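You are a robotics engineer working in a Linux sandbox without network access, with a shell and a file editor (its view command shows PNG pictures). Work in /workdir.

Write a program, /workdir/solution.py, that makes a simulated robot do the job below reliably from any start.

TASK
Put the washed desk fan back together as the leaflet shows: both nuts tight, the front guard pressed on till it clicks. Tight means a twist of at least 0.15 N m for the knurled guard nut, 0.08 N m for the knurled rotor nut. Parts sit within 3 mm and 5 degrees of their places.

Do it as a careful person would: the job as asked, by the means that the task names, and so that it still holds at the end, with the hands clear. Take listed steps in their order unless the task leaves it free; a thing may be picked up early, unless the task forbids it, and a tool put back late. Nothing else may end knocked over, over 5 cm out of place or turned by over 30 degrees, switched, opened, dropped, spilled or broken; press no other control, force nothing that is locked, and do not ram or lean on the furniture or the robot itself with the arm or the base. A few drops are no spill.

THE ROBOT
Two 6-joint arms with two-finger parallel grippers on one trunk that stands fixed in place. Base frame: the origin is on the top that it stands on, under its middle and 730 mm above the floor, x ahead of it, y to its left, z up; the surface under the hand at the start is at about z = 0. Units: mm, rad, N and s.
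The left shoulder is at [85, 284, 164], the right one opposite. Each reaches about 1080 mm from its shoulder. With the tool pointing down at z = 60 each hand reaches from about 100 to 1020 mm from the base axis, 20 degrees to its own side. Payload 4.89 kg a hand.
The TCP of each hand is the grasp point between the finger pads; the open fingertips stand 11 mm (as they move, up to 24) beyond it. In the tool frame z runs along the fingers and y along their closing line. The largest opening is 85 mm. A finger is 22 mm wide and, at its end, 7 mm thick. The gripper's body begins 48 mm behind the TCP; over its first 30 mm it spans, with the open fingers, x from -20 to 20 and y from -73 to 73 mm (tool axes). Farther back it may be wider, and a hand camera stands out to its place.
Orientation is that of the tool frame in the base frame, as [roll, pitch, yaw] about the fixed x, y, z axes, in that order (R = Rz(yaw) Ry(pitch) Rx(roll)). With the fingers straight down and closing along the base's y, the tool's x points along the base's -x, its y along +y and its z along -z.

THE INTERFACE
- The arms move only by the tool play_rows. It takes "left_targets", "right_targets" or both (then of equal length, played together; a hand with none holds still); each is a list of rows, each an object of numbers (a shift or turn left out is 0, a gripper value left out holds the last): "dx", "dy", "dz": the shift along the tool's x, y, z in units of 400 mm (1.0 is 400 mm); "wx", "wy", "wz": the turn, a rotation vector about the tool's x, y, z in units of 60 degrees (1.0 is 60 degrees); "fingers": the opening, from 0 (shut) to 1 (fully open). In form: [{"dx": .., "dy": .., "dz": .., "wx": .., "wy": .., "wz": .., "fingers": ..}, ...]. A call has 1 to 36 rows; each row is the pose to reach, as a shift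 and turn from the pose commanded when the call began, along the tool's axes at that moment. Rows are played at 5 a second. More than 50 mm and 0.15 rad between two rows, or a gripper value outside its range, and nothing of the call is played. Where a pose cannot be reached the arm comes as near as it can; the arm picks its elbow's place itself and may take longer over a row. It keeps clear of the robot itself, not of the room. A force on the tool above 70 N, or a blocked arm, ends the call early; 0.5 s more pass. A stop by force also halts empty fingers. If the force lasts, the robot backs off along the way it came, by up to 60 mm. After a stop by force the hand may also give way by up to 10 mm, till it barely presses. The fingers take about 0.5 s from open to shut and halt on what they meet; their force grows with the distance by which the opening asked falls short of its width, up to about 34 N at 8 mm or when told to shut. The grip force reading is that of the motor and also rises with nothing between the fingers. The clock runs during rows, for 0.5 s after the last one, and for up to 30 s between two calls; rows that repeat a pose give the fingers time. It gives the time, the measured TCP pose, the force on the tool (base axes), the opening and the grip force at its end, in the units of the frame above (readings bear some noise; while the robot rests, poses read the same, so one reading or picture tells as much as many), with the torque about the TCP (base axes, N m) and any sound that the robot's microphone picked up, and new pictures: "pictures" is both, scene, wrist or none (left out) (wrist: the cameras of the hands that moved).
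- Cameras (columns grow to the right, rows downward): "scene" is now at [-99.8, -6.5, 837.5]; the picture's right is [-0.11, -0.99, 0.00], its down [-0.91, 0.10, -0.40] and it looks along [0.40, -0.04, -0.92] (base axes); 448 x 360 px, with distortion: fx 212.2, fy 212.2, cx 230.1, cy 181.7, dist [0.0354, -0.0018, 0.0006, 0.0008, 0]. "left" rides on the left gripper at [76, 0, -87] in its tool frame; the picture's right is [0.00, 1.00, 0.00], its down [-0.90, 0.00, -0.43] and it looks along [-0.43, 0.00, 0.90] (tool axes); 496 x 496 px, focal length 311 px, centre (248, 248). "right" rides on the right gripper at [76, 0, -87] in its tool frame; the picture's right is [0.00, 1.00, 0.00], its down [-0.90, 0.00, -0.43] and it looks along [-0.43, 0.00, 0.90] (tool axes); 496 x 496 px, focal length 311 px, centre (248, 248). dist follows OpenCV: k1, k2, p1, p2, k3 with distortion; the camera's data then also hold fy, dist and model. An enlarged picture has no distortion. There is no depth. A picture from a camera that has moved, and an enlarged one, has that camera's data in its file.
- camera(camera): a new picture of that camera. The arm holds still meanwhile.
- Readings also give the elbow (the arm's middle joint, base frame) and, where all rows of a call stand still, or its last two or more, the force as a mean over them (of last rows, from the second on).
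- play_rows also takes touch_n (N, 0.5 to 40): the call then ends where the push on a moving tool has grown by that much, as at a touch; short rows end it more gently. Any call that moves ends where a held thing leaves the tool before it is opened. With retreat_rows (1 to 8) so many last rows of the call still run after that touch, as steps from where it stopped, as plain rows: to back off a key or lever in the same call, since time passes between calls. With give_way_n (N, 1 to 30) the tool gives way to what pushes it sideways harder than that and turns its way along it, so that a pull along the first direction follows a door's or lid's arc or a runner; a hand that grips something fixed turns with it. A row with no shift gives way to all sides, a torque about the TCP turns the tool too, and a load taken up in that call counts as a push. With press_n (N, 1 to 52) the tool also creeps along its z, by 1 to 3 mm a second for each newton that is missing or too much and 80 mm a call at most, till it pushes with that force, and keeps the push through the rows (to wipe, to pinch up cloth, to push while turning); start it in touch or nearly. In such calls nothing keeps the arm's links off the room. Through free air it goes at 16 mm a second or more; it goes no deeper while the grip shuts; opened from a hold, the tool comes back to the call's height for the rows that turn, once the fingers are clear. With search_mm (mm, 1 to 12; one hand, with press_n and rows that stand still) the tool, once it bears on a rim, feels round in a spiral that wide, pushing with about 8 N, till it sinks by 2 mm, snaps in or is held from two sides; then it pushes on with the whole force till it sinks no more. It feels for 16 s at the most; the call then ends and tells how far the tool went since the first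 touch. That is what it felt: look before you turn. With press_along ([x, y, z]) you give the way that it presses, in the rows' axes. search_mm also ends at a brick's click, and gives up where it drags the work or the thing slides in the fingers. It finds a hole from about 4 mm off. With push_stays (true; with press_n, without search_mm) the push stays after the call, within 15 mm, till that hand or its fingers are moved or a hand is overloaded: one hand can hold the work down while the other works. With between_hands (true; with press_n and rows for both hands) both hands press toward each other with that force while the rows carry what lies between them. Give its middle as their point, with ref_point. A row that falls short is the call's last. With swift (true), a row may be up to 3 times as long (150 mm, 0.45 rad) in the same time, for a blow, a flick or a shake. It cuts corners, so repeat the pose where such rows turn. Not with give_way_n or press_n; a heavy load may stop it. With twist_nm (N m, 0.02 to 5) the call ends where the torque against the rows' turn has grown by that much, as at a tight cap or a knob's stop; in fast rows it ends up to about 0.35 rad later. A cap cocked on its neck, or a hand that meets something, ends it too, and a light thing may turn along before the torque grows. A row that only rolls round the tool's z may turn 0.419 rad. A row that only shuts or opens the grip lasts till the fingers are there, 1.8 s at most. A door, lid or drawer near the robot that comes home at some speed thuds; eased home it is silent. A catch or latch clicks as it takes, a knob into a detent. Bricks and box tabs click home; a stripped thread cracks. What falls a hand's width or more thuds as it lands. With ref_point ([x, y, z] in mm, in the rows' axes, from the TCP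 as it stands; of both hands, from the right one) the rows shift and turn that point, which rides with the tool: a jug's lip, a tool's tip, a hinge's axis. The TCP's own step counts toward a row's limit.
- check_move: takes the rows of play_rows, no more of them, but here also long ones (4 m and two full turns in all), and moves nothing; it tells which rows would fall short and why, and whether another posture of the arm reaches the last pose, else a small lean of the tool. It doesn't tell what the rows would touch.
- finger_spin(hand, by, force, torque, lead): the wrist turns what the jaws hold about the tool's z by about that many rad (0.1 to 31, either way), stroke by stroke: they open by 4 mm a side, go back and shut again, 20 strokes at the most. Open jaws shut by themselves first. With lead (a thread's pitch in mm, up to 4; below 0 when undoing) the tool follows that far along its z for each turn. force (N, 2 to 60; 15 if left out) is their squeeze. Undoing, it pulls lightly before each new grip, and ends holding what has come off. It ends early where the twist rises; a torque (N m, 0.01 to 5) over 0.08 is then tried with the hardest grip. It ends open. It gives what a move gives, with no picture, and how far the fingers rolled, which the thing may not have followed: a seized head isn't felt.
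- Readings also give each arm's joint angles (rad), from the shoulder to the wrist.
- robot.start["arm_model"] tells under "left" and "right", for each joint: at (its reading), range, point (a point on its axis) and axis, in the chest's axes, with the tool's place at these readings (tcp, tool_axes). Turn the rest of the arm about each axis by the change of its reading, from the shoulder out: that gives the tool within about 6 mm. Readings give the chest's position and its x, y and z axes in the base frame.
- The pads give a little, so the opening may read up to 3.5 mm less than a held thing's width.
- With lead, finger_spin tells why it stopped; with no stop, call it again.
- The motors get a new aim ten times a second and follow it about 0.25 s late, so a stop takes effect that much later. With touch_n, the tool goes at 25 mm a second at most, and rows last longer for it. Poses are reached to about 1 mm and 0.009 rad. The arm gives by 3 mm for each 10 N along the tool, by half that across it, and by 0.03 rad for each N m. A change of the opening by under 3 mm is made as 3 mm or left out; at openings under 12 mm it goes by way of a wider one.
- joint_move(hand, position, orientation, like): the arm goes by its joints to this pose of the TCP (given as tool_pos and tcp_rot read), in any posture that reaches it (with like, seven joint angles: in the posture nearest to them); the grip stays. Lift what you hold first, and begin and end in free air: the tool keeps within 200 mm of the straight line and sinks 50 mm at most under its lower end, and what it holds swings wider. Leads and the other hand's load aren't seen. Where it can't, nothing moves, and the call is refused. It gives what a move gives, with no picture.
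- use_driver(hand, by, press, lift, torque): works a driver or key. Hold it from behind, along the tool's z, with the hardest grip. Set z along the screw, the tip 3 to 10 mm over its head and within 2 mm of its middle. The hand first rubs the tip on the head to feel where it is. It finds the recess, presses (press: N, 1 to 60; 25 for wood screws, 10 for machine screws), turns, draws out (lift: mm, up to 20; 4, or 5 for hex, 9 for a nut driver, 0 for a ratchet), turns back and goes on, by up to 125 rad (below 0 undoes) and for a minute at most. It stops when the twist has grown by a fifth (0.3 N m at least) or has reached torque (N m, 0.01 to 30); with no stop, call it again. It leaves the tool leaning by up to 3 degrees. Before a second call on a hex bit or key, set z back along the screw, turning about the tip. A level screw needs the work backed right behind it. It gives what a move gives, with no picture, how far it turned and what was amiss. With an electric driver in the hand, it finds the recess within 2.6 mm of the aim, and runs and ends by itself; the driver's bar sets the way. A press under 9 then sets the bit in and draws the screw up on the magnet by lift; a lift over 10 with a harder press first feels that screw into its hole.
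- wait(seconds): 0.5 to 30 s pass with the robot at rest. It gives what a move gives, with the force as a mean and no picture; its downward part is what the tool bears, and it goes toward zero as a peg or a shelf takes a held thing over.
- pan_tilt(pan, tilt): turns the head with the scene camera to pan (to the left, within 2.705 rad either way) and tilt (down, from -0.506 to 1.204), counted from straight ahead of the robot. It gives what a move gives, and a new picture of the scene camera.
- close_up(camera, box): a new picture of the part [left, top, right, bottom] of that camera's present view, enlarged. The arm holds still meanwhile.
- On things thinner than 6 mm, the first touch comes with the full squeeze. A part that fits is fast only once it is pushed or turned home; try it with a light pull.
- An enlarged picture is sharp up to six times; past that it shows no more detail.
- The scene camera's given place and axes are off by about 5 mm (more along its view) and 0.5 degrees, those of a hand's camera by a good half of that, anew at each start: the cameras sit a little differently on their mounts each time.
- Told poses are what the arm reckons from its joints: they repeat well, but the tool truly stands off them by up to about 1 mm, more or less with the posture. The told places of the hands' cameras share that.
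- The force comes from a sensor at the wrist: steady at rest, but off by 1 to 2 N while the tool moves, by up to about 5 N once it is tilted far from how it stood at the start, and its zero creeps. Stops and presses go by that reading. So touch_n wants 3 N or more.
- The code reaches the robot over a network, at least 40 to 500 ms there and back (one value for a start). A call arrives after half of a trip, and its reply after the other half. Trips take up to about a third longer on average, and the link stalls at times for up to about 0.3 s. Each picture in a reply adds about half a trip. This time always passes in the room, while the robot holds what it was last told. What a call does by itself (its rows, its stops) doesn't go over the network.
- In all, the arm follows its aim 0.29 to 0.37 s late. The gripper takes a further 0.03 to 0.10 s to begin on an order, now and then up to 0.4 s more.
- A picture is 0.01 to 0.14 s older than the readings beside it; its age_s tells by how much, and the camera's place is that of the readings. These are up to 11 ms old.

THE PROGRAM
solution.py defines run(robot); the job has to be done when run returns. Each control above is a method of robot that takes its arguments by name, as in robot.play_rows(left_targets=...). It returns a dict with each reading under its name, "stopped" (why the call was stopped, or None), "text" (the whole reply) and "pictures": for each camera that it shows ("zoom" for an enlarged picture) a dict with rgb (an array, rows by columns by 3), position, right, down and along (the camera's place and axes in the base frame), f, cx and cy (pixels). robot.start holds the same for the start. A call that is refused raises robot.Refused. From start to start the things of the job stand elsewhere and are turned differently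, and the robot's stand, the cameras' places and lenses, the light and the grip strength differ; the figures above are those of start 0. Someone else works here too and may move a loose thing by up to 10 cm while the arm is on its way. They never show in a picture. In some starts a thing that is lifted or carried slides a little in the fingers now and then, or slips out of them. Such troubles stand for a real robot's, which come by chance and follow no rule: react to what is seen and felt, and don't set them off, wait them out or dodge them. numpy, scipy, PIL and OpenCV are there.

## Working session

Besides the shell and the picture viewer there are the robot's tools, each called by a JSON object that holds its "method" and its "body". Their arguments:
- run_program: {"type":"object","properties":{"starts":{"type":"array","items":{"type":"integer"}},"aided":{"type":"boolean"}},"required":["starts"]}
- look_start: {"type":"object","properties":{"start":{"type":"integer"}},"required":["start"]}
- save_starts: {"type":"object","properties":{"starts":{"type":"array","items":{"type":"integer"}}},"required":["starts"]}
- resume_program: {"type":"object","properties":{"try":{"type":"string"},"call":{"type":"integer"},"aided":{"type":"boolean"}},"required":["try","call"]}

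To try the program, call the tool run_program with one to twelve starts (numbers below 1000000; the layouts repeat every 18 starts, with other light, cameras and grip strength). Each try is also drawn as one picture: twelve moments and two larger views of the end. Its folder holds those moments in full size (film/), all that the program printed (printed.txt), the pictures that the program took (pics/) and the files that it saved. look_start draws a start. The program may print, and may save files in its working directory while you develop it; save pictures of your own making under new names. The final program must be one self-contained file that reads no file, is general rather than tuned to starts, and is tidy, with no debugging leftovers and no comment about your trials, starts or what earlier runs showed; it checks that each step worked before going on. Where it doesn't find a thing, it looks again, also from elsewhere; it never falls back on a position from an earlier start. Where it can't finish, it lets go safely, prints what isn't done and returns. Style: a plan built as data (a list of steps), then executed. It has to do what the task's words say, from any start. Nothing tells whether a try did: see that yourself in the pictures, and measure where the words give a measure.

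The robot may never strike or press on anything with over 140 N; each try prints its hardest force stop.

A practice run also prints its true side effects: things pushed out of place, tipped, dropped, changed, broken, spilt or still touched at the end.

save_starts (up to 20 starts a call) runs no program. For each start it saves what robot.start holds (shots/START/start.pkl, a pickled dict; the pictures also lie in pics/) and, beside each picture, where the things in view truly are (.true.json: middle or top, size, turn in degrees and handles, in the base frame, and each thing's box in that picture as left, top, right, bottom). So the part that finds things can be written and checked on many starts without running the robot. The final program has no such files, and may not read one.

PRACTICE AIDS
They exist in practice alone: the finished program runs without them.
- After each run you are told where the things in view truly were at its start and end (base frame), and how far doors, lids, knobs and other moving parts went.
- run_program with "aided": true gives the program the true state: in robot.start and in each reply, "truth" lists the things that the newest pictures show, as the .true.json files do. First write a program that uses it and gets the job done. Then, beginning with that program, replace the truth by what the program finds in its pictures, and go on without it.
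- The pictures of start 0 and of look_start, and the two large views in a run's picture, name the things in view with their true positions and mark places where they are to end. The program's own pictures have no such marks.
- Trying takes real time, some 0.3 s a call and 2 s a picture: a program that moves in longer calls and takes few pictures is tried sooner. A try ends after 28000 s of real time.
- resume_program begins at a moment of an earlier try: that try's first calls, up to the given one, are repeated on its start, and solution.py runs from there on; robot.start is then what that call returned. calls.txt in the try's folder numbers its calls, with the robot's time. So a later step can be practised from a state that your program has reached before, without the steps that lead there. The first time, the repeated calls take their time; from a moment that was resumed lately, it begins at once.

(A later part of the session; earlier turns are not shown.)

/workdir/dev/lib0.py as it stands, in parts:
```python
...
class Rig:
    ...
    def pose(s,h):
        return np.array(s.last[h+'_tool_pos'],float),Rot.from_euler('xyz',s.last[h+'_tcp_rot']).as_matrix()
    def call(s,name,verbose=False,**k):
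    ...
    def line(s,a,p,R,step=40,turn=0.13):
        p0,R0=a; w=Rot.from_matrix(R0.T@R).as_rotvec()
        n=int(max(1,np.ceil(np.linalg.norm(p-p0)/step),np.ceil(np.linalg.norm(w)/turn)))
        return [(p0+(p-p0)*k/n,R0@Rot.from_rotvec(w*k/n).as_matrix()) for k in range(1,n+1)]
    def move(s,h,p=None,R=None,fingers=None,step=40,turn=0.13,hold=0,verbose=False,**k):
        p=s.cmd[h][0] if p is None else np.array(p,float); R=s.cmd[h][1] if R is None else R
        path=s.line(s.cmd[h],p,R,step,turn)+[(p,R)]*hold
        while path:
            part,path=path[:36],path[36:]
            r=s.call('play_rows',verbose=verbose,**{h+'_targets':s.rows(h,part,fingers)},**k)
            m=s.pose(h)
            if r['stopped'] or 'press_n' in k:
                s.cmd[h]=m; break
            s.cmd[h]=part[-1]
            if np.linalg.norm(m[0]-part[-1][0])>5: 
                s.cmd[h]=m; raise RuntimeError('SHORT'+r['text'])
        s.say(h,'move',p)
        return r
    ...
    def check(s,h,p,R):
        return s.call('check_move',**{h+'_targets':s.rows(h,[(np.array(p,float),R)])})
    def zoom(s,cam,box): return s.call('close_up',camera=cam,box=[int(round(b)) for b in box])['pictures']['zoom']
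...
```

View /workdir/pics/b.png

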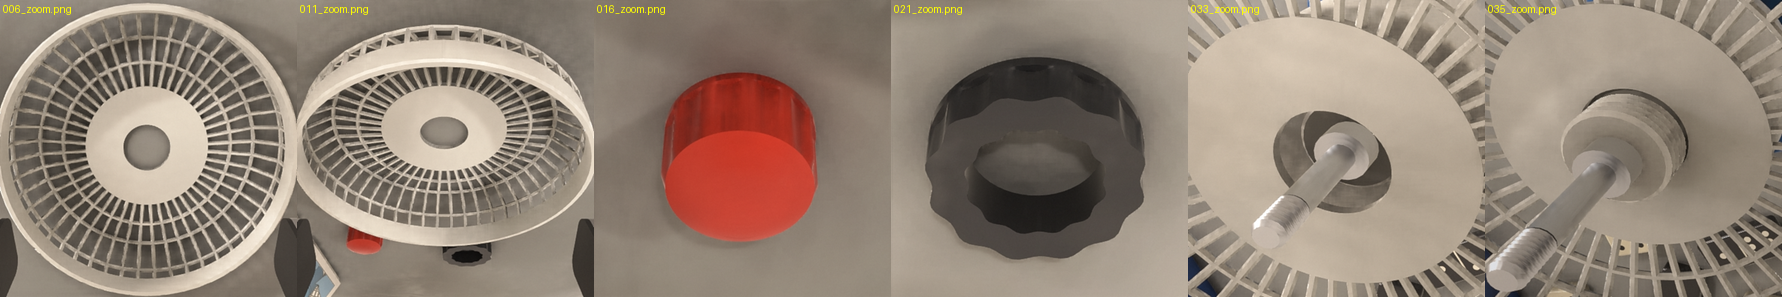

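```bash
cd /workdir; cat > dev/s1_base.py <<'E'
"""Puts the washed desk fan back together: back guard, guard nut, rotor, rotor nut, front guard.

Units are mm, rad, N and N m. Places are in the robot's base frame unless a name says otherwise.
"""
from collections import namedtuple
from itertools import product

import cv2
import numpy as np
from scipy.spatial.transform import Rotation

UP = np.array([0.0, 0.0, 1.0])
TOOL_DOWN = np.diag([-1.0, 1.0, -1.0])

Pose = namedtuple("Pose", "at axes")  # of a TCP
Place = namedtuple("Place", "foot axis")  # of a round part: the middle of its underside, and its own up


class Trouble(Exception):
    """Something did not go as meant; the step is taken up again from what is then seen."""


def length(v):
    return np.linalg.norm(v, axis=-1)


def dot(a, b):
    return np.sum(a * b, axis=-1)


def unit(v):
    return v / (length(v)[..., None] + 1e-12)


def turn(rotvec):
    return Rotation.from_rotvec(rotvec).as_matrix()


def turn_between(first, second):
    """The rotation vector, in the first axes, that leads to the second."""
    return Rotation.from_matrix(first.T @ second).as_rotvec()


def angle_between(a, b):
    return np.arccos(np.clip(dot(a, b), -1, 1))


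def lean_of(axis):
    """The shortest rotation vector that takes UP to the axis."""
    return unit(np.cross(UP, axis) + [1e-9, 0, 0]) * angle_between(UP, axis)[..., None]


def tool_axes(yaw, lean=0.0, axis=UP):
    """A tool that points against the axis, turned about it, then leaned about its closing line."""
    return turn(lean_of(axis)) @ turn(UP * yaw) @ TOOL_DOWN @ turn([0, lean, 0])


def upright(at, z=0.0):
    return Place(np.array([at[0], at[1], z], float), UP)


def shifted(pose, by):
    return Pose(pose.at + by, pose.axes)


def backed_off(pose, by):
    return shifted(pose, -by * pose.axes[:, 2])


def into_tool(pose, place):
    return Place((place.foot - pose.at) @ pose.axes, place.axis @ pose.axes)


def out_of_tool(pose, place):
    return Place(pose.at + pose.axes @ place.foot, pose.axes @ place.axis)


def spokes(axis, count):
    """Evenly spread directions at right angles to each axis: [..., count, 3]."""
    angles = (np.arange(count) + 0.5) * 2 * np.pi / count
    flat = np.stack([np.cos(angles), np.sin(angles), 0 * angles], axis=-1)
    return flat @ np.swapaxes(turn(lean_of(axis)), -1, -2)


E
cat > dev/s2_parts.py <<'E'
# --------------------------------------------------------------------------------------------
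# The parts. All are round, so each is told by radii and by heights over its own underside.
# --------------------------------------------------------------------------------------------

# A ring of material.
Ring = namedtuple("Ring", "inner outer low high")
# A circle along which about this share of the picture has this look.
Patch = namedtuple("Patch", "look radius z share")
# A circular edge. "faces" is +1 for an upper edge and -1 for a lower one, "wall" is +1 on an outer
# wall and -1 in a hole. The look is stronger on the part's side. A crease shows all round.
Edge = namedtuple("Edge", "look radius z faces wall crease", defaults=(1, False))
# The fingers close on a wall of this width, this far from the axis, between these two heights.
Grip = namedtuple("Grip", "width opening offset low high")
# "seat" is the height of the underside on the finished fan, "entry" where it first meets its guide.
Part = namedtuple("Part", "name radius height solid patches edges grip seat entry")

STAND = Part(
    "stand", 66, 165,
    solid=[Ring(0, 66, 0, 15), Ring(0, 56, 0, 100), Ring(0, 15, 100, 121), Ring(0, 5, 121, 165)],
    patches=[Patch("blue", 57, 12, 0.7), Patch("blue", 76, 0, 0), Patch("white", 27, 105, 0.9),
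             Patch("blue", 27, 105, 0)],
    edges=[Edge("blue", 65, 0, -1), Edge("blue", 65, 10, 1), Edge("light", 38, 104, 1),
           Edge("any", 15, 120, 1, crease=True), Edge("any", 7.5, 127, 1, crease=True),
           Edge("any", 4, 164, 1), Edge("any", 2.9, 165, 1, crease=True)],
    grip=None, seat=0, entry=0)
BACK_GUARD = Part(
    "back guard", 86, 40,
    solid=[Ring(16, 44, 0, 3), Ring(44, 62, 0, 12), Ring(62, 78, 6, 26), Ring(78, 86, 16, 40)],
    patches=[Patch("wires", 58, 10, 1), Patch("wires", 72, 20, 1), Patch("wires", 102, 20, 0),
             Patch("white", 29, 3, 0.9), Patch("blue", 10, 3, 0), Patch("blue", 58, 10, 0)],
    edges=[Edge("light", 85.5, 40, 1, crease=True), Edge("light", 82.5, 40, 1, -1, crease=True),
           Edge("light", 42, 3, 1, crease=True), Edge("light", 16, 3, 1, -1, crease=True)],
    grip=Grip(3, 24, 84, 27, 40), seat=105, entry=121)
GUARD_NUT = Part(
    "guard nut", 24, 13,
    solid=[Ring(14, 24, 0, 13)],
    patches=[Patch("dark", 19, 12, 1), Patch("dark", 34, 3, 0), Patch("dark", 4, 3, 0.3)],
    edges=[Edge("dark", 24, 0, -1), Edge("dark", 23.2, 13, 1), Edge("dark", 15, 0, -1, -1),
           Edge("dark", 15, 13, 1, -1)],
    grip=Grip(47, 62, 0, 2.5, 13), seat=108, entry=121)
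ROTOR = Part(
    "rotor", 70, 26,
    solid=[Ring(4, 18, 0, 26), Ring(18, 70, 0, 18)],
    patches=[Patch("navy", 11, 26, 1), Patch("blue", 32, 10, 0.7), Patch("blue", 52, 10, 0.6),
             Patch("navy", 52, 10, 0), Patch("blue", 80, 10, 0)],
    edges=[Edge("deep", 18, 24.7, 1), Edge("any", 16.7, 26, 1, crease=True),
           Edge("any", 4.3, 26, 1, -1, crease=True)],
    grip=Grip(36, 50, 0, 18, 26), seat=127, entry=165)
ROTOR_NUT = Part(
    "rotor nut", 16, 20,
    solid=[Ring(0, 16, 0, 20)],
    patches=[Patch("red", 8, 16, 1), Patch("red", 28, 8, 0)],
    edges=[Edge("red", 16, 0, -1), Edge("red", 16, 20, 1)],
    grip=Grip(32, 48, 0, 5, 20), seat=153, entry=165)
FRONT_GUARD = Part(
    "front guard", 90, 59,
    solid=[Ring(0, 22, 40, 59), Ring(22, 60, 36, 45), Ring(60, 80, 20, 42), Ring(80, 90, 0, 28)],
    patches=[Patch("blue", 12, 59, 1), Patch("wires", 45, 44, 1), Patch("wires", 68, 38, 1),
             Patch("blue", 38, 44, 0), Patch("wires", 108, 10, 0)],
    edges=[Edge("blue", 21.7, 57.5, 1), Edge("blue", 21.7, 45.5, -1), Edge("blue", 90, 0, -1)],
    grip=Grip(43, 56, 0, 46.5, 59), seat=138, entry=145)
PARTS = {part.name: part for part in (STAND, BACK_GUARD, GUARD_NUT, ROTOR, ROTOR_NUT, FRONT_GUARD)}

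# The leaflet stands like a tent: its width, its height, and how far its ridge and its back lie
# behind its front foot.
LEAFLET_WIDTH, LEAFLET_HEIGHT, LEAFLET_RIDGE, LEAFLET_DEPTH = 420, 265, 133, 193


def skin(part, place):
    """Points on the corners of a part's rings."""
    corners = {(ring.outer, z) for ring in part.solid for z in (ring.low, ring.high)}
    return np.concatenate([place.foot + z * place.axis + r * spokes(place.axis, max(8, int(r / 2.6)))
                           for r, z in sorted(corners)])


def gap_to_part(points, part, place):
    offset = points - place.foot
    z = offset @ place.axis
    r = np.sqrt(np.maximum(dot(offset, offset) - z * z, 0))
    return np.min([np.hypot(np.maximum(np.maximum(ring.inner - r, r - ring.outer), 0),
                            np.maximum(np.maximum(ring.low - z, z - ring.high), 0))
                   for ring in part.solid], axis=0)


class Room:
    """What is known of the table and the things on it."""

    def __init__(self):
        self.places = {}
        self.leaflet = None  # Pose of the middle of its front foot; x points to its back
        self.left_wall = np.inf

    def gap(self, points, without=()):
        """How far each point is from the nearest thing other than the table."""
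        gaps = [self.left_wall - points[..., 1]]
        gaps += [gap_to_part(points, PARTS[name], place)
                 for name, place in self.places.items() if name not in without]
        if self.leaflet is not None:
            back, side, z = np.moveaxis((points - self.leaflet.at) @ self.leaflet.axes, -1, 0)
            rear = LEAFLET_DEPTH - LEAFLET_RIDGE
            gaps.append(np.max([
                (z * LEAFLET_RIDGE - back * LEAFLET_HEIGHT) / np.hypot(LEAFLET_RIDGE, LEAFLET_HEIGHT),
                (z * rear + (back - LEAFLET_DEPTH) * LEAFLET_HEIGHT) / np.hypot(rear, LEAFLET_HEIGHT),
                np.abs(side) - LEAFLET_WIDTH / 2, z - LEAFLET_HEIGHT], axis=0))
            gaps.append(self.leaflet.at[0] + LEAFLET_DEPTH - points[..., 0])
        return np.min(gaps, axis=0)


E
cat > dev/s4_arm.py <<'E'
# --------------------------------------------------------------------------------------------
# The arms: reach, clearance, routes and moves.
# --------------------------------------------------------------------------------------------

UPPER_ARM, FOREARM, WRIST_LINK, TOOL_LENGTH = 425, 392, 100, 242
SHOULDER_SIDE, ELBOW_SIDE, WRIST_SIDE = 138, -131, 127
ARM_SIDE = SHOULDER_SIDE + ELBOW_SIDE + WRIST_SIDE
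ELBOW_LIMIT, ROLL_LIMIT = 2.74, 3.06
FULL_OPENING, FINGER_HALF_WIDTH = 85, 11
CAMERA_AT, CAMERA_SLANT = np.array([76.0, 0.0, -87.0]), 0.444
MAST = np.array([[-z * 0.15, 0, z, 45] for z in range(0, 700, 60)], float)
TRAVEL_GAP = 12


def fingertip(opening):
    """How far the fingertips stand beyond the TCP."""
    return np.interp(opening, [0, 20, 36, 48, 58, 71, 85], [23.8, 24.2, 22.9, 21.3, 19.4, 16, 11])


def hand_balls(opening):
    """Balls (x, y, z, radius) in the tool frame that stand for the fingers, and for the rest."""
    tip, half = fingertip(opening), opening / 2
    fingers = [[x, side * (half + 4), tip - back, 4.5]
               for side in (-1, 1) for x in (-6.5, 6.5) for back in (4.5, 13, 22, 31)]
    links = [[0, side * (half + out), tip - back, radius]
             for side in (-1, 1) for out, back, radius in ((10, 30, 10), (14, 44, 14))]
    links += [[0, side * (half / 2 + 28), -56, 19] for side in (-1, 1)]
    body = [[0, 0, -z, 42] for z in (88, 130, 170, 210, 250, 275)]
    return np.array(fingers + links + body + [[80, 0, -100, 30], [50, 0, -125, 22]], float)


class Arm:
    def __init__(self, link, room, name):
        self.link, self.room, self.name = link, room, name
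        self.side = 1 if name == "right" else -1
        self.shoulder = np.add(link.readings["arm_model"][name]["point"][0], link.readings["chest position"])
        self.other = None
        self.held = None  # the part in the fingers
        self.in_hand = None  # its Place in the tool frame

    def reading(self, what):
        return self.link.readings[f"{self.name}_{what}"]

    @property
    def pose(self):
        return Pose(np.array(self.reading("tool_pos"), float),
                    Rotation.from_euler("xyz", self.reading("tcp_rot")).as_matrix())

    # Reach and clearance, for many poses at once.

    def posture(self, at, axes):
        """Whether each pose is in reach, the wrist's roll there, and balls that stand for the arm."""
        along = axes[:, :, 2]
        wrist = at - TOOL_LENGTH * along
        x, y, _ = (wrist - self.shoulder).T
        aside = ARM_SIDE / np.maximum(np.hypot(x, y), ARM_SIDE)
        heading = np.arctan2(y, x) - self.side * np.arcsin(aside)
        ahead = np.stack([np.cos(heading), np.sin(heading), 0 * heading], axis=-1)
        across = np.cross(UP, ahead)
        wrist_link = unit(np.cross(along, across))
        span = wrist - WRIST_LINK * wrist_link - self.shoulder
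        out, up = dot(span, ahead), span[:, 2]
        bend = np.arccos(np.clip((out ** 2 + up ** 2 - UPPER_ARM ** 2 - FOREARM ** 2)
                                 / (2 * UPPER_ARM * FOREARM), -1, 1))
        lift = np.arctan2(out, up) - np.arctan2(FOREARM * np.sin(bend), UPPER_ARM + FOREARM * np.cos(bend))
        roll = np.arctan2(dot(axes[:, :, 1], wrist_link), -dot(axes[:, :, 0], wrist_link))
        reached = ((aside < 0.9) & (bend > 0.4) & (bend < ELBOW_LIMIT) & (np.abs(roll) < ROLL_LIMIT)
                   & (np.abs(dot(along, across)) < 0.85))
        inward = self.side * across
        root = self.shoulder + SHOULDER_SIDE * inward
        elbow = root + UPPER_ARM * (np.sin(lift)[:, None] * ahead + np.cos(lift)[:, None] * UP)
        cuff = wrist - WRIST_LINK * wrist_link - WRIST_SIDE * inward
        shoulder = self.shoulder + 0 * at
        limbs = [(shoulder - 130 * UP, shoulder + 10 * UP, 66, 4), (shoulder, root + 10 * inward, 64, 4),
                 (root, elbow, 58, 9), (elbow + 10 * inward, elbow + ELBOW_SIDE * inward, 64, 4),
                 (elbow + ELBOW_SIDE * inward, cuff, 52, 9), (cuff - 15 * inward, cuff + WRIST_SIDE * inward, 48, 4),
                 (wrist - (WRIST_LINK + 15) * wrist_link, wrist, 46, 4)]
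        balls = [np.column_stack([first + share * (last - first), np.full(len(at), radius)])
                 for first, last, radius, count in limbs for share in np.linspace(0, 1, count)]
        return reached, roll, np.stack(balls, axis=1)

    def balls(self):
        """Balls that stand for the arm and hand as they are now."""
        at, axes = self.pose
        hand = hand_balls(self.reading("opening"))
        hand[:, :3] = at + hand[:, :3] @ axes.T
        return np.concatenate([self.posture(at[None], axes[None])[2][0], hand])

    def clearance(self, poses, opening=None, without=()):
        """The least gap of arm, hand and load to anything, at each pose; -inf where out of reach."""
        at, axes = (np.array(column) for column in zip(*poses))
        reached, _, arm = self.posture(at, axes)
        local = hand_balls(self.reading("opening") if opening is None else opening)
        hand_count = len(local)
        if self.held:
            load = skin(self.held, self.in_hand)
            local = np.concatenate([local, np.column_stack([load, np.ones(len(load))])])
        points, radii = at[:, None] + local[:, :3] @ np.swapaxes(axes, 1, 2), local[:, 3]
        trunk, limbs = arm[:, :17], arm[:, 17:]
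        foreign = np.concatenate([self.other.balls(), MAST])
        gaps = [self.room.gap(points, without) - radii,
                self.room.gap(limbs[..., :3]) - limbs[..., 3],
                (points[..., 2] - radii)[:, :hand_count] + 1,
                np.min(length(points[:, :, None] - trunk[:, None, :, :3]) - trunk[:, None, :, 3], axis=2) - radii,
                np.min(length(points[:, :, None] - foreign[:, :3]) - foreign[:, 3], axis=2) - radii,
                np.min(length(limbs[:, :, None, :3] - foreign[:, :3]) - foreign[:, 3], axis=2) - limbs[..., 3]]
        return np.where(reached, np.min([gap.min(axis=1) for gap in gaps], axis=0), -np.inf)

    def roll_at(self, pose):
        return self.posture(pose.at[None], pose.axes[None])[1][0]

    # Routes run in coordinates about the arm's own foot: reach, bearing, height, lean (2) and spin.

    def coordinates(self, pose):
        x, y, _ = pose.at - self.shoulder
        bearing = np.arctan2(y, x)
        local = turn(-bearing * UP) @ pose.axes @ TOOL_DOWN
        lean = lean_of(local[:, 2])
        spin = turn_between(turn(lean), local)[2]
        spin += 2 * np.pi * np.round((-self.roll_at(pose) - self.side * 0.4 - spin) / (2 * np.pi))
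        return np.array([np.hypot(x, y), bearing, pose.at[2], lean[0], lean[1], spin])

    def poses_along(self, corners, step, swing=0.12):
        points = []
        for first, last in zip(corners, corners[1:]):
            change = last - first
            way = length(change[:3] * [1, max(first[0], last[0]), 1])
            angle = abs(change[1] + change[5]) + length(change[3:5]) + abs(change[1]) * length(first[3:5])
            count = int(np.ceil(max(way / step, angle / swing) - 1e-6))
            points += [first + change * (k + 1) / count for k in range(count)]
        reach, bearing, z, lean_x, lean_y, spin = np.array(points or corners[-1:]).T
        at = np.column_stack([self.shoulder[0] + reach * np.cos(bearing),
                              self.shoulder[1] + reach * np.sin(bearing), z])
        axes = (turn(np.outer(bearing, UP)) @ turn(np.column_stack([lean_x, lean_y, 0 * z]))
                @ turn(np.outer(spin, UP)) @ TOOL_DOWN)
        return [Pose(*pair) for pair in zip(at, axes)]

    def route_options(self, first, last):
        """Corner lists from the plainest on. A load stays low over the table for as long as it can."""
        def at_height(point, z):
            return np.concatenate([point[:2], [z], point[3:]])

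        def drawn_out(point, z):
            return np.array([max(point[0], 330), point[1], z, 0, 0, point[5]])

        low, high = sorted((first[2], last[2]))
        heights = [high] + [z for z in (120, 180, 240, 300, 360, 430) if z > high + 15]
        if self.held and last[2] > first[2]:
            for share in (1, 0.85, 0.7, 0.55, 0.4, 0.25, 0.1):
                corner = first + share * (last - first)
                yield [first, at_height(corner, low), at_height(corner, high), last]
        if not self.held or high - low < 30:
            yield [first, last]
        for z in heights:
            yield [first, at_height(first, z), at_height(last, z), last]
        for z in heights:
            yield [first, drawn_out(first, max(first[2], 100)), drawn_out(first, z), drawn_out(last, z),
                   drawn_out(last, max(last[2], 100)), last]
            yield [first, drawn_out(first, max(first[2], 100)), drawn_out(first, z), at_height(last, z), last]
            yield [first, at_height(first, z), drawn_out(last, z), drawn_out(last, max(last[2], 100)), last]
        for z, reach in product(heights, (280, 400)):
            corner = np.array([reach, (first[1] + last[1]) / 2, z, 0, 0, (first[5] + last[5]) / 2])
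            yield [first, at_height(first, z), corner, at_height(last, z), last]

    def route(self, goal, opening=None, then=()):
        """Corners of a clear way to the goal that the robot can follow (and on through `then`), or None."""
        start = self.pose
        ends = self.clearance([start, goal], opening)
        if ends[1] <= 0:
            return None
        refusals = 0
        for corners in self.route_options(self.coordinates(start), self.coordinates(goal)):
            poses = self.poses_along(corners, 12)
            gone = np.cumsum([length(b.at - a.at) + 100 * length(turn_between(a.axes, b.axes))
                              for a, b in zip([start] + poses, poses)])
            needed = np.minimum(np.minimum(ends[0] + 0.25 * gone, ends[1] + 0.25 * (gone[-1] - gone)), TRAVEL_GAP)
            gaps = self.clearance(poses, opening)
            if np.all(gaps >= needed - 2) and np.all(np.isfinite(gaps[gone > 25])):
                stride = len(poses) // 30 + 1
                if self.can_follow(poses[::-stride][::-1] + list(then)):
                    return corners
                refusals += 1
                if refusals == 4:
                    break
        return None

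    # Moves. Rows are reckoned from the measured pose, so a repeated move takes out what was left.

    def rows(self, poses, opening=None):
        at, axes = self.pose
        rows = [dict(zip(("dx", "dy", "dz", "wx", "wy", "wz"),
                         map(float, [*(pose.at - at) @ axes / 400, *turn_between(axes, pose.axes) * 3 / np.pi])))
                for pose in poses]
        if opening is not None:
            rows = [dict(row, fingers=opening / FULL_OPENING) for row in rows]
        return {f"{self.name}_targets": rows}

    def can_follow(self, poses):
        try:
            return "fall short" not in self.link.ask("check_move", **self.rows(poses))["text"]
        except Trouble:
            return False

    def play(self, poses, opening=None, **options):
        """Plays the poses. Tells whether a stop that was asked for (a touch, a twist) ended them."""
        for k in range(0, len(poses), 24):
            stopped = self.link.ask("play_rows", **self.rows(poses[k:k + 24], opening), **options)["stopped"]
            if self.held and self.reading("opening") < self.held.grip.width * 0.4 and opening is None:
                raise Trouble(f"the {self.held.name} left the fingers")
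            if stopped and "asked" in stopped:
                return True
            if stopped:
                raise Trouble(f"the {self.name} arm stopped: {stopped}")
        if "press_n" not in options and length(self.pose.at - poses[-1].at) > 12:
            raise Trouble(f"the {self.name} arm fell short")
        return False

    def straight(self, goal, step=25):
        at, axes = self.pose
        swing = turn_between(axes, goal.axes)
        count = int(max(1, np.ceil(length(goal.at - at) / step), np.ceil(length(swing) / 0.12)))
        return [Pose(at + (goal.at - at) * k / count, axes @ turn(swing * k / count)) for k in range(1, count + 1)]

    def slide(self, goal, **options):
        return self.play(self.straight(goal) + [goal], **options)

    def settle(self, goal, within=0.25):
        for _ in range(3):
            at, axes = self.pose
            if length(goal.at - at) < within and length(turn_between(axes, goal.axes)) < within / 50:
                break
            self.slide(goal)

    def travel(self, goals, opening=None):
        """Goes to the first goal that has a clear way. Each goal is a pose and those to follow it."""
        if opening is not None and abs(opening - self.reading("opening")) > 3:
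            self.set_fingers(opening)
        for goal, *then in goals:
            corners = self.route(goal, then=then)
            if corners:
                self.play(self.poses_along(corners, 28 if self.held else 40) + [goal])
                self.settle(goal, 1.5)
                return [goal, *then]
        raise Trouble(f"the {self.name} arm has no clear way")

    def set_fingers(self, opening):
        self.play([self.pose] * 2, opening)


class Link:
    """The robot, with its latest readings and the sounds that it has heard."""

    def __init__(self, robot):
        self.robot, self.readings, self.sounds = robot, dict(robot.start), []

    def ask(self, control, **arguments):
        try:
            reply = getattr(self.robot, control)(**arguments)
        except self.robot.Refused as refusal:
            raise Trouble(f"{control} was refused: {refusal}") from refusal
        self.readings.update(reply)
        if reply.get("heard"):
            self.sounds.append(str(reply["heard"]))
        return reply


E
cat > /tmp/t.py <<'E'
import pickle,time
exec(''.join(open(f'/workdir/dev/{f}.py').read() for f in ('s1_base','s2_parts','s4_arm')))
class R: pass
r=R(); r.start=pickle.load(open('/workdir/shots/0/start.pkl','rb'))
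L=Link(r); room=Room(); a=Arm(L,room,'left'); b=Arm(L,room,'right'); a.other=b; b.other=a
for arm in (a,b):
    p=arm.pose; ok,roll,balls=arm.posture(p.at[None],p.axes[None]); print(ok,roll,arm.reading('joint angles'),arm.reading('elbow'),balls[0,16],balls[0,20])
    for yaw in (-3,-2,-1,0,1,2,3):
        q=Pose(np.array([350,arm.side*-300,200.]),tool_axes(yaw,0.2)); c=arm.coordinates(q); q2=arm.poses_along([c,c],10)[-1]
        print(yaw,round(arm.roll_at(q),2),c.round(2),length(q.at-q2.at).round(3),length(turn_between(q.axes,q2.axes)).round(4))
t=time.time(); print(a.clearance([a.pose]*60)[0],time.time()-t)
E
python3 /tmp/t.py
```

```text
[ True] [0.18217766] [-0.183, -0.154, 0.0, 1.691, 1.538, 1.573, -0.183] [-2.8, 400.9, 584.0] [ 21.12951281 272.49648025 584.01019152  58.        ] [ -2.68029012 401.31454298 584.01019152  64.        ]
-3 3.03 [ 3.1394e+02 -3.9000e-01  2.0000e+02  1.0000e-01 -1.7000e-01 -2.6100e+00] 0.0 0.0
-2 1.9 [ 3.1394e+02 -3.9000e-01  2.0000e+02  2.0000e-01 -1.0000e-02 -1.6100e+00] 0.0 0.0
-1 0.91 [ 3.1394e+02 -3.9000e-01  2.0000e+02  1.1000e-01  1.6000e-01 -6.1000e-01] 0.0 0.0
0 0.04 [ 3.1394e+02 -3.9000e-01  2.0000e+02 -8.0000e-02  1.8000e-01  3.9000e-01] 0.0 0.0
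1 -0.81 [ 3.1394e+02 -3.9000e-01  2.0000e+02 -2.0000e-01  4.0000e-02  1.3900e+00] 0.0 0.0
2 -1.78 [ 3.1394e+02 -3.9000e-01  2.0000e+02 -1.4000e-01 -1.5000e-01  2.3900e+00] 0.0 0.0
3 -2.92 [ 3.1394e+02 -3.9000e-01  2.0000e+02  5.0000e-02 -1.9000e-01  3.3900e+00] 0.0 0.0
[ True] [0.22500143] [0.225, 0.07, 0.0, 1.67, 1.74, 1.571, 0.225] [86.9, -407.0, 588.0] [  58.26245847 -278.82454709  587.95260343   58.        ] [  87.41388648 -406.53983296  587.95260343   64.        ]
-3 2.92 [ 3.1394e+02  3.9000e-01  2.0000e+02 -5.0000e-02 -1.9000e-01 -3.3900e+00] 0.0 0.0
-2 1.78 [ 3.1394e+02  3.9000e-01  2.0000e+02  1.4000e-01 -1.5000e-01 -2.3900e+00] 0.0 0.0
-1 0.81 [ 3.1394e+02  3.9000e-01  2.0000e+02  2.0000e-01  4.0000e-02 -1.3900e+00] 0.0 0.0
0 -0.04 [ 3.1394e+02  3.9000e-01  2.0000e+02  8.0000e-02  1.8000e-01 -3.9000e-01] 0.0 0.0
1 -0.91 [ 3.1394e+02  3.9000e-01  2.0000e+02 -1.1000e-01  1.6000e-01  6.1000e-01] 0.0 0.0
2 -1.9 [ 3.1394e+02  3.9000e-01  2.0000e+02 -2.0000e-01 -1.0000e-02  1.6100e+00] 0.0 0.0
3 -3.03 [ 3.1394e+02  3.9000e-01  2.0000e+02 -1.0000e-01 -1.7000e-01  2.6100e+00] 0.0 0.0
176.89116804968774 0.013868331909179688
```

```bash
cd /workdir; cat > /tmp/st.py <<'E'
import pickle,glob
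exec(''.join(open(f'/workdir/dev/{f}.py').read() for f in ('s1_base','s2_parts')))
np.set_printoptions(precision=2,suppress=True,linewidth=200)
def proj(c,P):
    d=P-c['position']; z=d@c['along']; return c['cx']+c['f']*(d@c['right'])/z-.5,c['cy']+c['f']*(d@c['down'])/z-.5
S={}
for d in sorted(glob.glob('runs/01[56]_*')):
    L=pickle.load(open(d+'/log.pkl','rb')); T={}
    for x in L:
        for t in x[3].get('truth',[]): T[t['name']]=t
    out=[]
    for x in L:
        for k,c in x[3].get('pictures',{}).items():
            if k=='scene': continue
            im=c['rgb'].astype(np.float32); 
            g=np.stack(np.meshgrid(np.arange(150,420,10.),np.arange(-480,480,10.),[0.]),-1).reshape(-1,3); u,v=proj(c,g); ok=(u>0)&(v>0)&(u<im.shape[1]-1)&(v<im.shape[0]-1)
            tab=np.median(im[v[ok].astype(int),u[ok].astype(int)],0); out.append(tab.astype(int).tolist()); w=im/tab
            for tag,n,r,z in (('base','desk fan stand',58,12),('motor','desk fan stand',27,105),('plate','white back guard',29,3),('gnut','knurled guard nut',19,12),('rnut','knurled rotor nut',6,20),('knob','blue front guard',10,59),('hub','fan rotor',9,26),('blade','fan rotor',45,12)):
                if n not in T or k=='zoom' and tag in('gnut',): continue
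                P=np.array(T[n]['centre'][:2]+[z],float)
                if n=='fan rotor': a=np.radians(T[n]['yaw']); P[:2]+=-6.5*np.array([np.cos(a),np.sin(a)])
                u,v=proj(c,P+r*spokes(UP,24))
                if u.min()<0 or v.min()<0 or u.max()>im.shape[1]-1 or v.max()>(im.shape[0]-1 if k=='zoom' else 295): continue
                px=w[v.round().astype(int),u.round().astype(int)]; b=(px[:,2]-px[:,0])/(px[:,2]+px[:,0]+.1)
                if tag in('base','blade'): 
                    px=px[b>.15]
                    if len(px)<5: continue
                m=np.median(px,0); S.setdefault(tag+(' scene' if k=='zoom' else ' hand'),[]).append([m.mean(),m[0],(m[2]-m[0])/(m[2]+m[0]+.1),(m[0]-m[1])/(m[0]+m[1]+.1)])
    print(d[-2:],out)
for k in sorted(S): print(k,len(S[k]),'lum,R,blue,red',*np.percentile(S[k],[2,15,50,85,98],axis=0).T)
E
python3 /tmp/st.py
```

```text
18 [[123, 127, 123], [124, 127, 126], [107, 104, 98], [118, 117, 113], [125, 123, 117]]
19 [[99, 100, 97], [110, 113, 115], [94, 96, 99], [99, 102, 105], [102, 104, 106]]
20 [[107, 102, 100], [131, 128, 130], [93, 93, 92], [102, 103, 106], [113, 113, 114]]
21 [[130, 124, 118], [124, 123, 121], [86, 86, 83], [92, 92, 91], [102, 103, 101]]
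22 [[110, 101, 93], [142, 132, 126], [118, 111, 105], [127, 120, 118], [136, 130, 127]]
23 [[151, 142, 136], [171, 152, 139], [149, 137, 129], [162, 152, 145], [181, 166, 156]]
24 [[131, 122, 115], [149, 144, 137], [113, 111, 105], [121, 120, 116], [132, 131, 126]]
25 [[123, 116, 104], [179, 168, 156], [140, 136, 126], [153, 151, 141], [161, 158, 148]]
26 [[105, 97, 95], [117, 116, 118], [102, 101, 102], [115, 117, 122], [130, 130, 130]]
27 [[135, 123, 111], [145, 134, 122], [113, 106, 96], [128, 120, 110], [133, 124, 114]]
28 [[117, 115, 109], [139, 135, 129], [105, 105, 104], [118, 119, 118], [122, 122, 123]]
29 [[162, 151, 141], [125, 121, 113], [119, 111, 105], [136, 128, 124], [138, 130, 124]]
30 [[146, 141, 137], [171, 173, 174], [138, 129, 125], [145, 136, 133], [148, 141, 141]]
31 [[152, 152, 149], [149, 149, 144], [120, 122, 119], [129, 137, 134], [142, 148, 146]]
32 [[140, 136, 128], [135, 135, 129], [148, 146, 137], [162, 162, 155], [166, 165, 158]]
33 [[129, 132, 129], [160, 163, 162], [110, 109, 105], [118, 119, 117], [124, 125, 123]]
34 [[123, 119, 119], [155, 150, 157], [102, 100, 103], [107, 107, 111], [114, 114, 119]]
35 [[127, 123, 114], [116, 108, 103], [95, 94, 88], [104, 103, 97], [109, 107, 101]]
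base hand 10 lum,R,blue,red [0.5  0.55 0.59 0.66 0.66] [0.28 0.29 0.32 0.34 0.35] [0.39 0.4  0.44 0.48 0.49] [-0.29 -0.28 -0.26 -0.22 -0.21]
base scene 36 lum,R,blue,red [0.51 0.54 0.66 0.72 0.77] [0.28 0.3  0.34 0.37 0.44] [0.34 0.39 0.45 0.49 0.51] [-0.31 -0.29 -0.26 -0.22 -0.18]
blade hand 11 lum,R,blue,red [0.93 0.98 1.05 1.11 1.13] [0.6  0.62 0.68 0.72 0.73] [0.3  0.32 0.35 0.36 0.37] [-0.22 -0.22 -0.21 -0.19 -0.19]
blade scene 20 lum,R,blue,red [0.95 0.99 1.03 1.09 1.28] [0.6  0.62 0.66 0.72 0.87] [0.29 0.31 0.33 0.36 0.36] [-0.22 -0.22 -0.21 -0.18 -0.16]
gnut hand 18 lum,R,blue,red [0.32 0.35 0.37 0.39 0.43] [0.32 0.34 0.37 0.39 0.43] [0.   0.   0.01 0.02 0.04] [-0.01 -0.01  0.    0.01  0.01]
hub hand 14 lum,R,blue,red [0.62 0.64 0.67 0.74 0.79] [0.29 0.31 0.33 0.41 0.45] [0.4  0.43 0.47 0.5  0.54] [-0.35 -0.3  -0.28 -0.25 -0.22]
hub scene 21 lum,R,blue,red [0.47 0.63 0.68 0.81 0.97] [0.21 0.32 0.36 0.49 0.79] [0.17 0.38 0.44 0.48 0.51] [-0.33 -0.29 -0.25 -0.2  -0.1 ]
knob hand 16 lum,R,blue,red [0.57 0.59 0.62 0.65 0.7 ] [0.25 0.27 0.3  0.31 0.31] [0.47 0.48 0.5  0.52 0.54] [-0.34 -0.33 -0.31 -0.29 -0.28]
knob scene 38 lum,R,blue,red [0.59 0.61 0.66 0.72 0.77] [0.27 0.29 0.32 0.35 0.38] [0.45 0.46 0.48 0.51 0.52] [-0.33 -0.31 -0.29 -0.28 -0.26]
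motor hand 8 lum,R,blue,red [1.22 1.36 1.47 1.5  1.62] [1.23 1.37 1.48 1.51 1.63] [-0.01 -0.01 -0.01 -0.01 -0.  ] [-0.   -0.    0.    0.    0.01]
motor scene 40 lum,R,blue,red [0.94 1.27 1.46 1.59 1.68] [0.96 1.3  1.48 1.62 1.69] [-0.04 -0.03 -0.02 -0.01 -0.  ] [-0.    0.    0.01  0.01  0.02]
plate hand 18 lum,R,blue,red [1.28 1.37 1.45 1.51 1.64] [1.31 1.38 1.45 1.52 1.65] [-0.03 -0.02 -0.01 -0.    0.  ] [-0.   -0.    0.    0.01  0.01]
plate scene 36 lum,R,blue,red [1.23 1.28 1.37 1.45 1.53] [1.25 1.32 1.39 1.46 1.54] [-0.04 -0.03 -0.02 -0.01 -0.  ] [-0.    0.    0.01  0.01  0.02]
rnut hand 14 lum,R,blue,red [0.67 0.7  0.71 0.74 0.76] [1.26 1.3  1.34 1.38 1.39] [-0.55 -0.55 -0.54 -0.53 -0.52] [0.46 0.47 0.47 0.48 0.48]
rnut scene 20 lum,R,blue,red [0.57 0.65 0.72 0.75 0.77] [0.89 1.02 1.29 1.4  1.45] [-0.59 -0.56 -0.54 -0.42 -0.13] [0.11 0.37 0.48 0.49 0.5 ]
```

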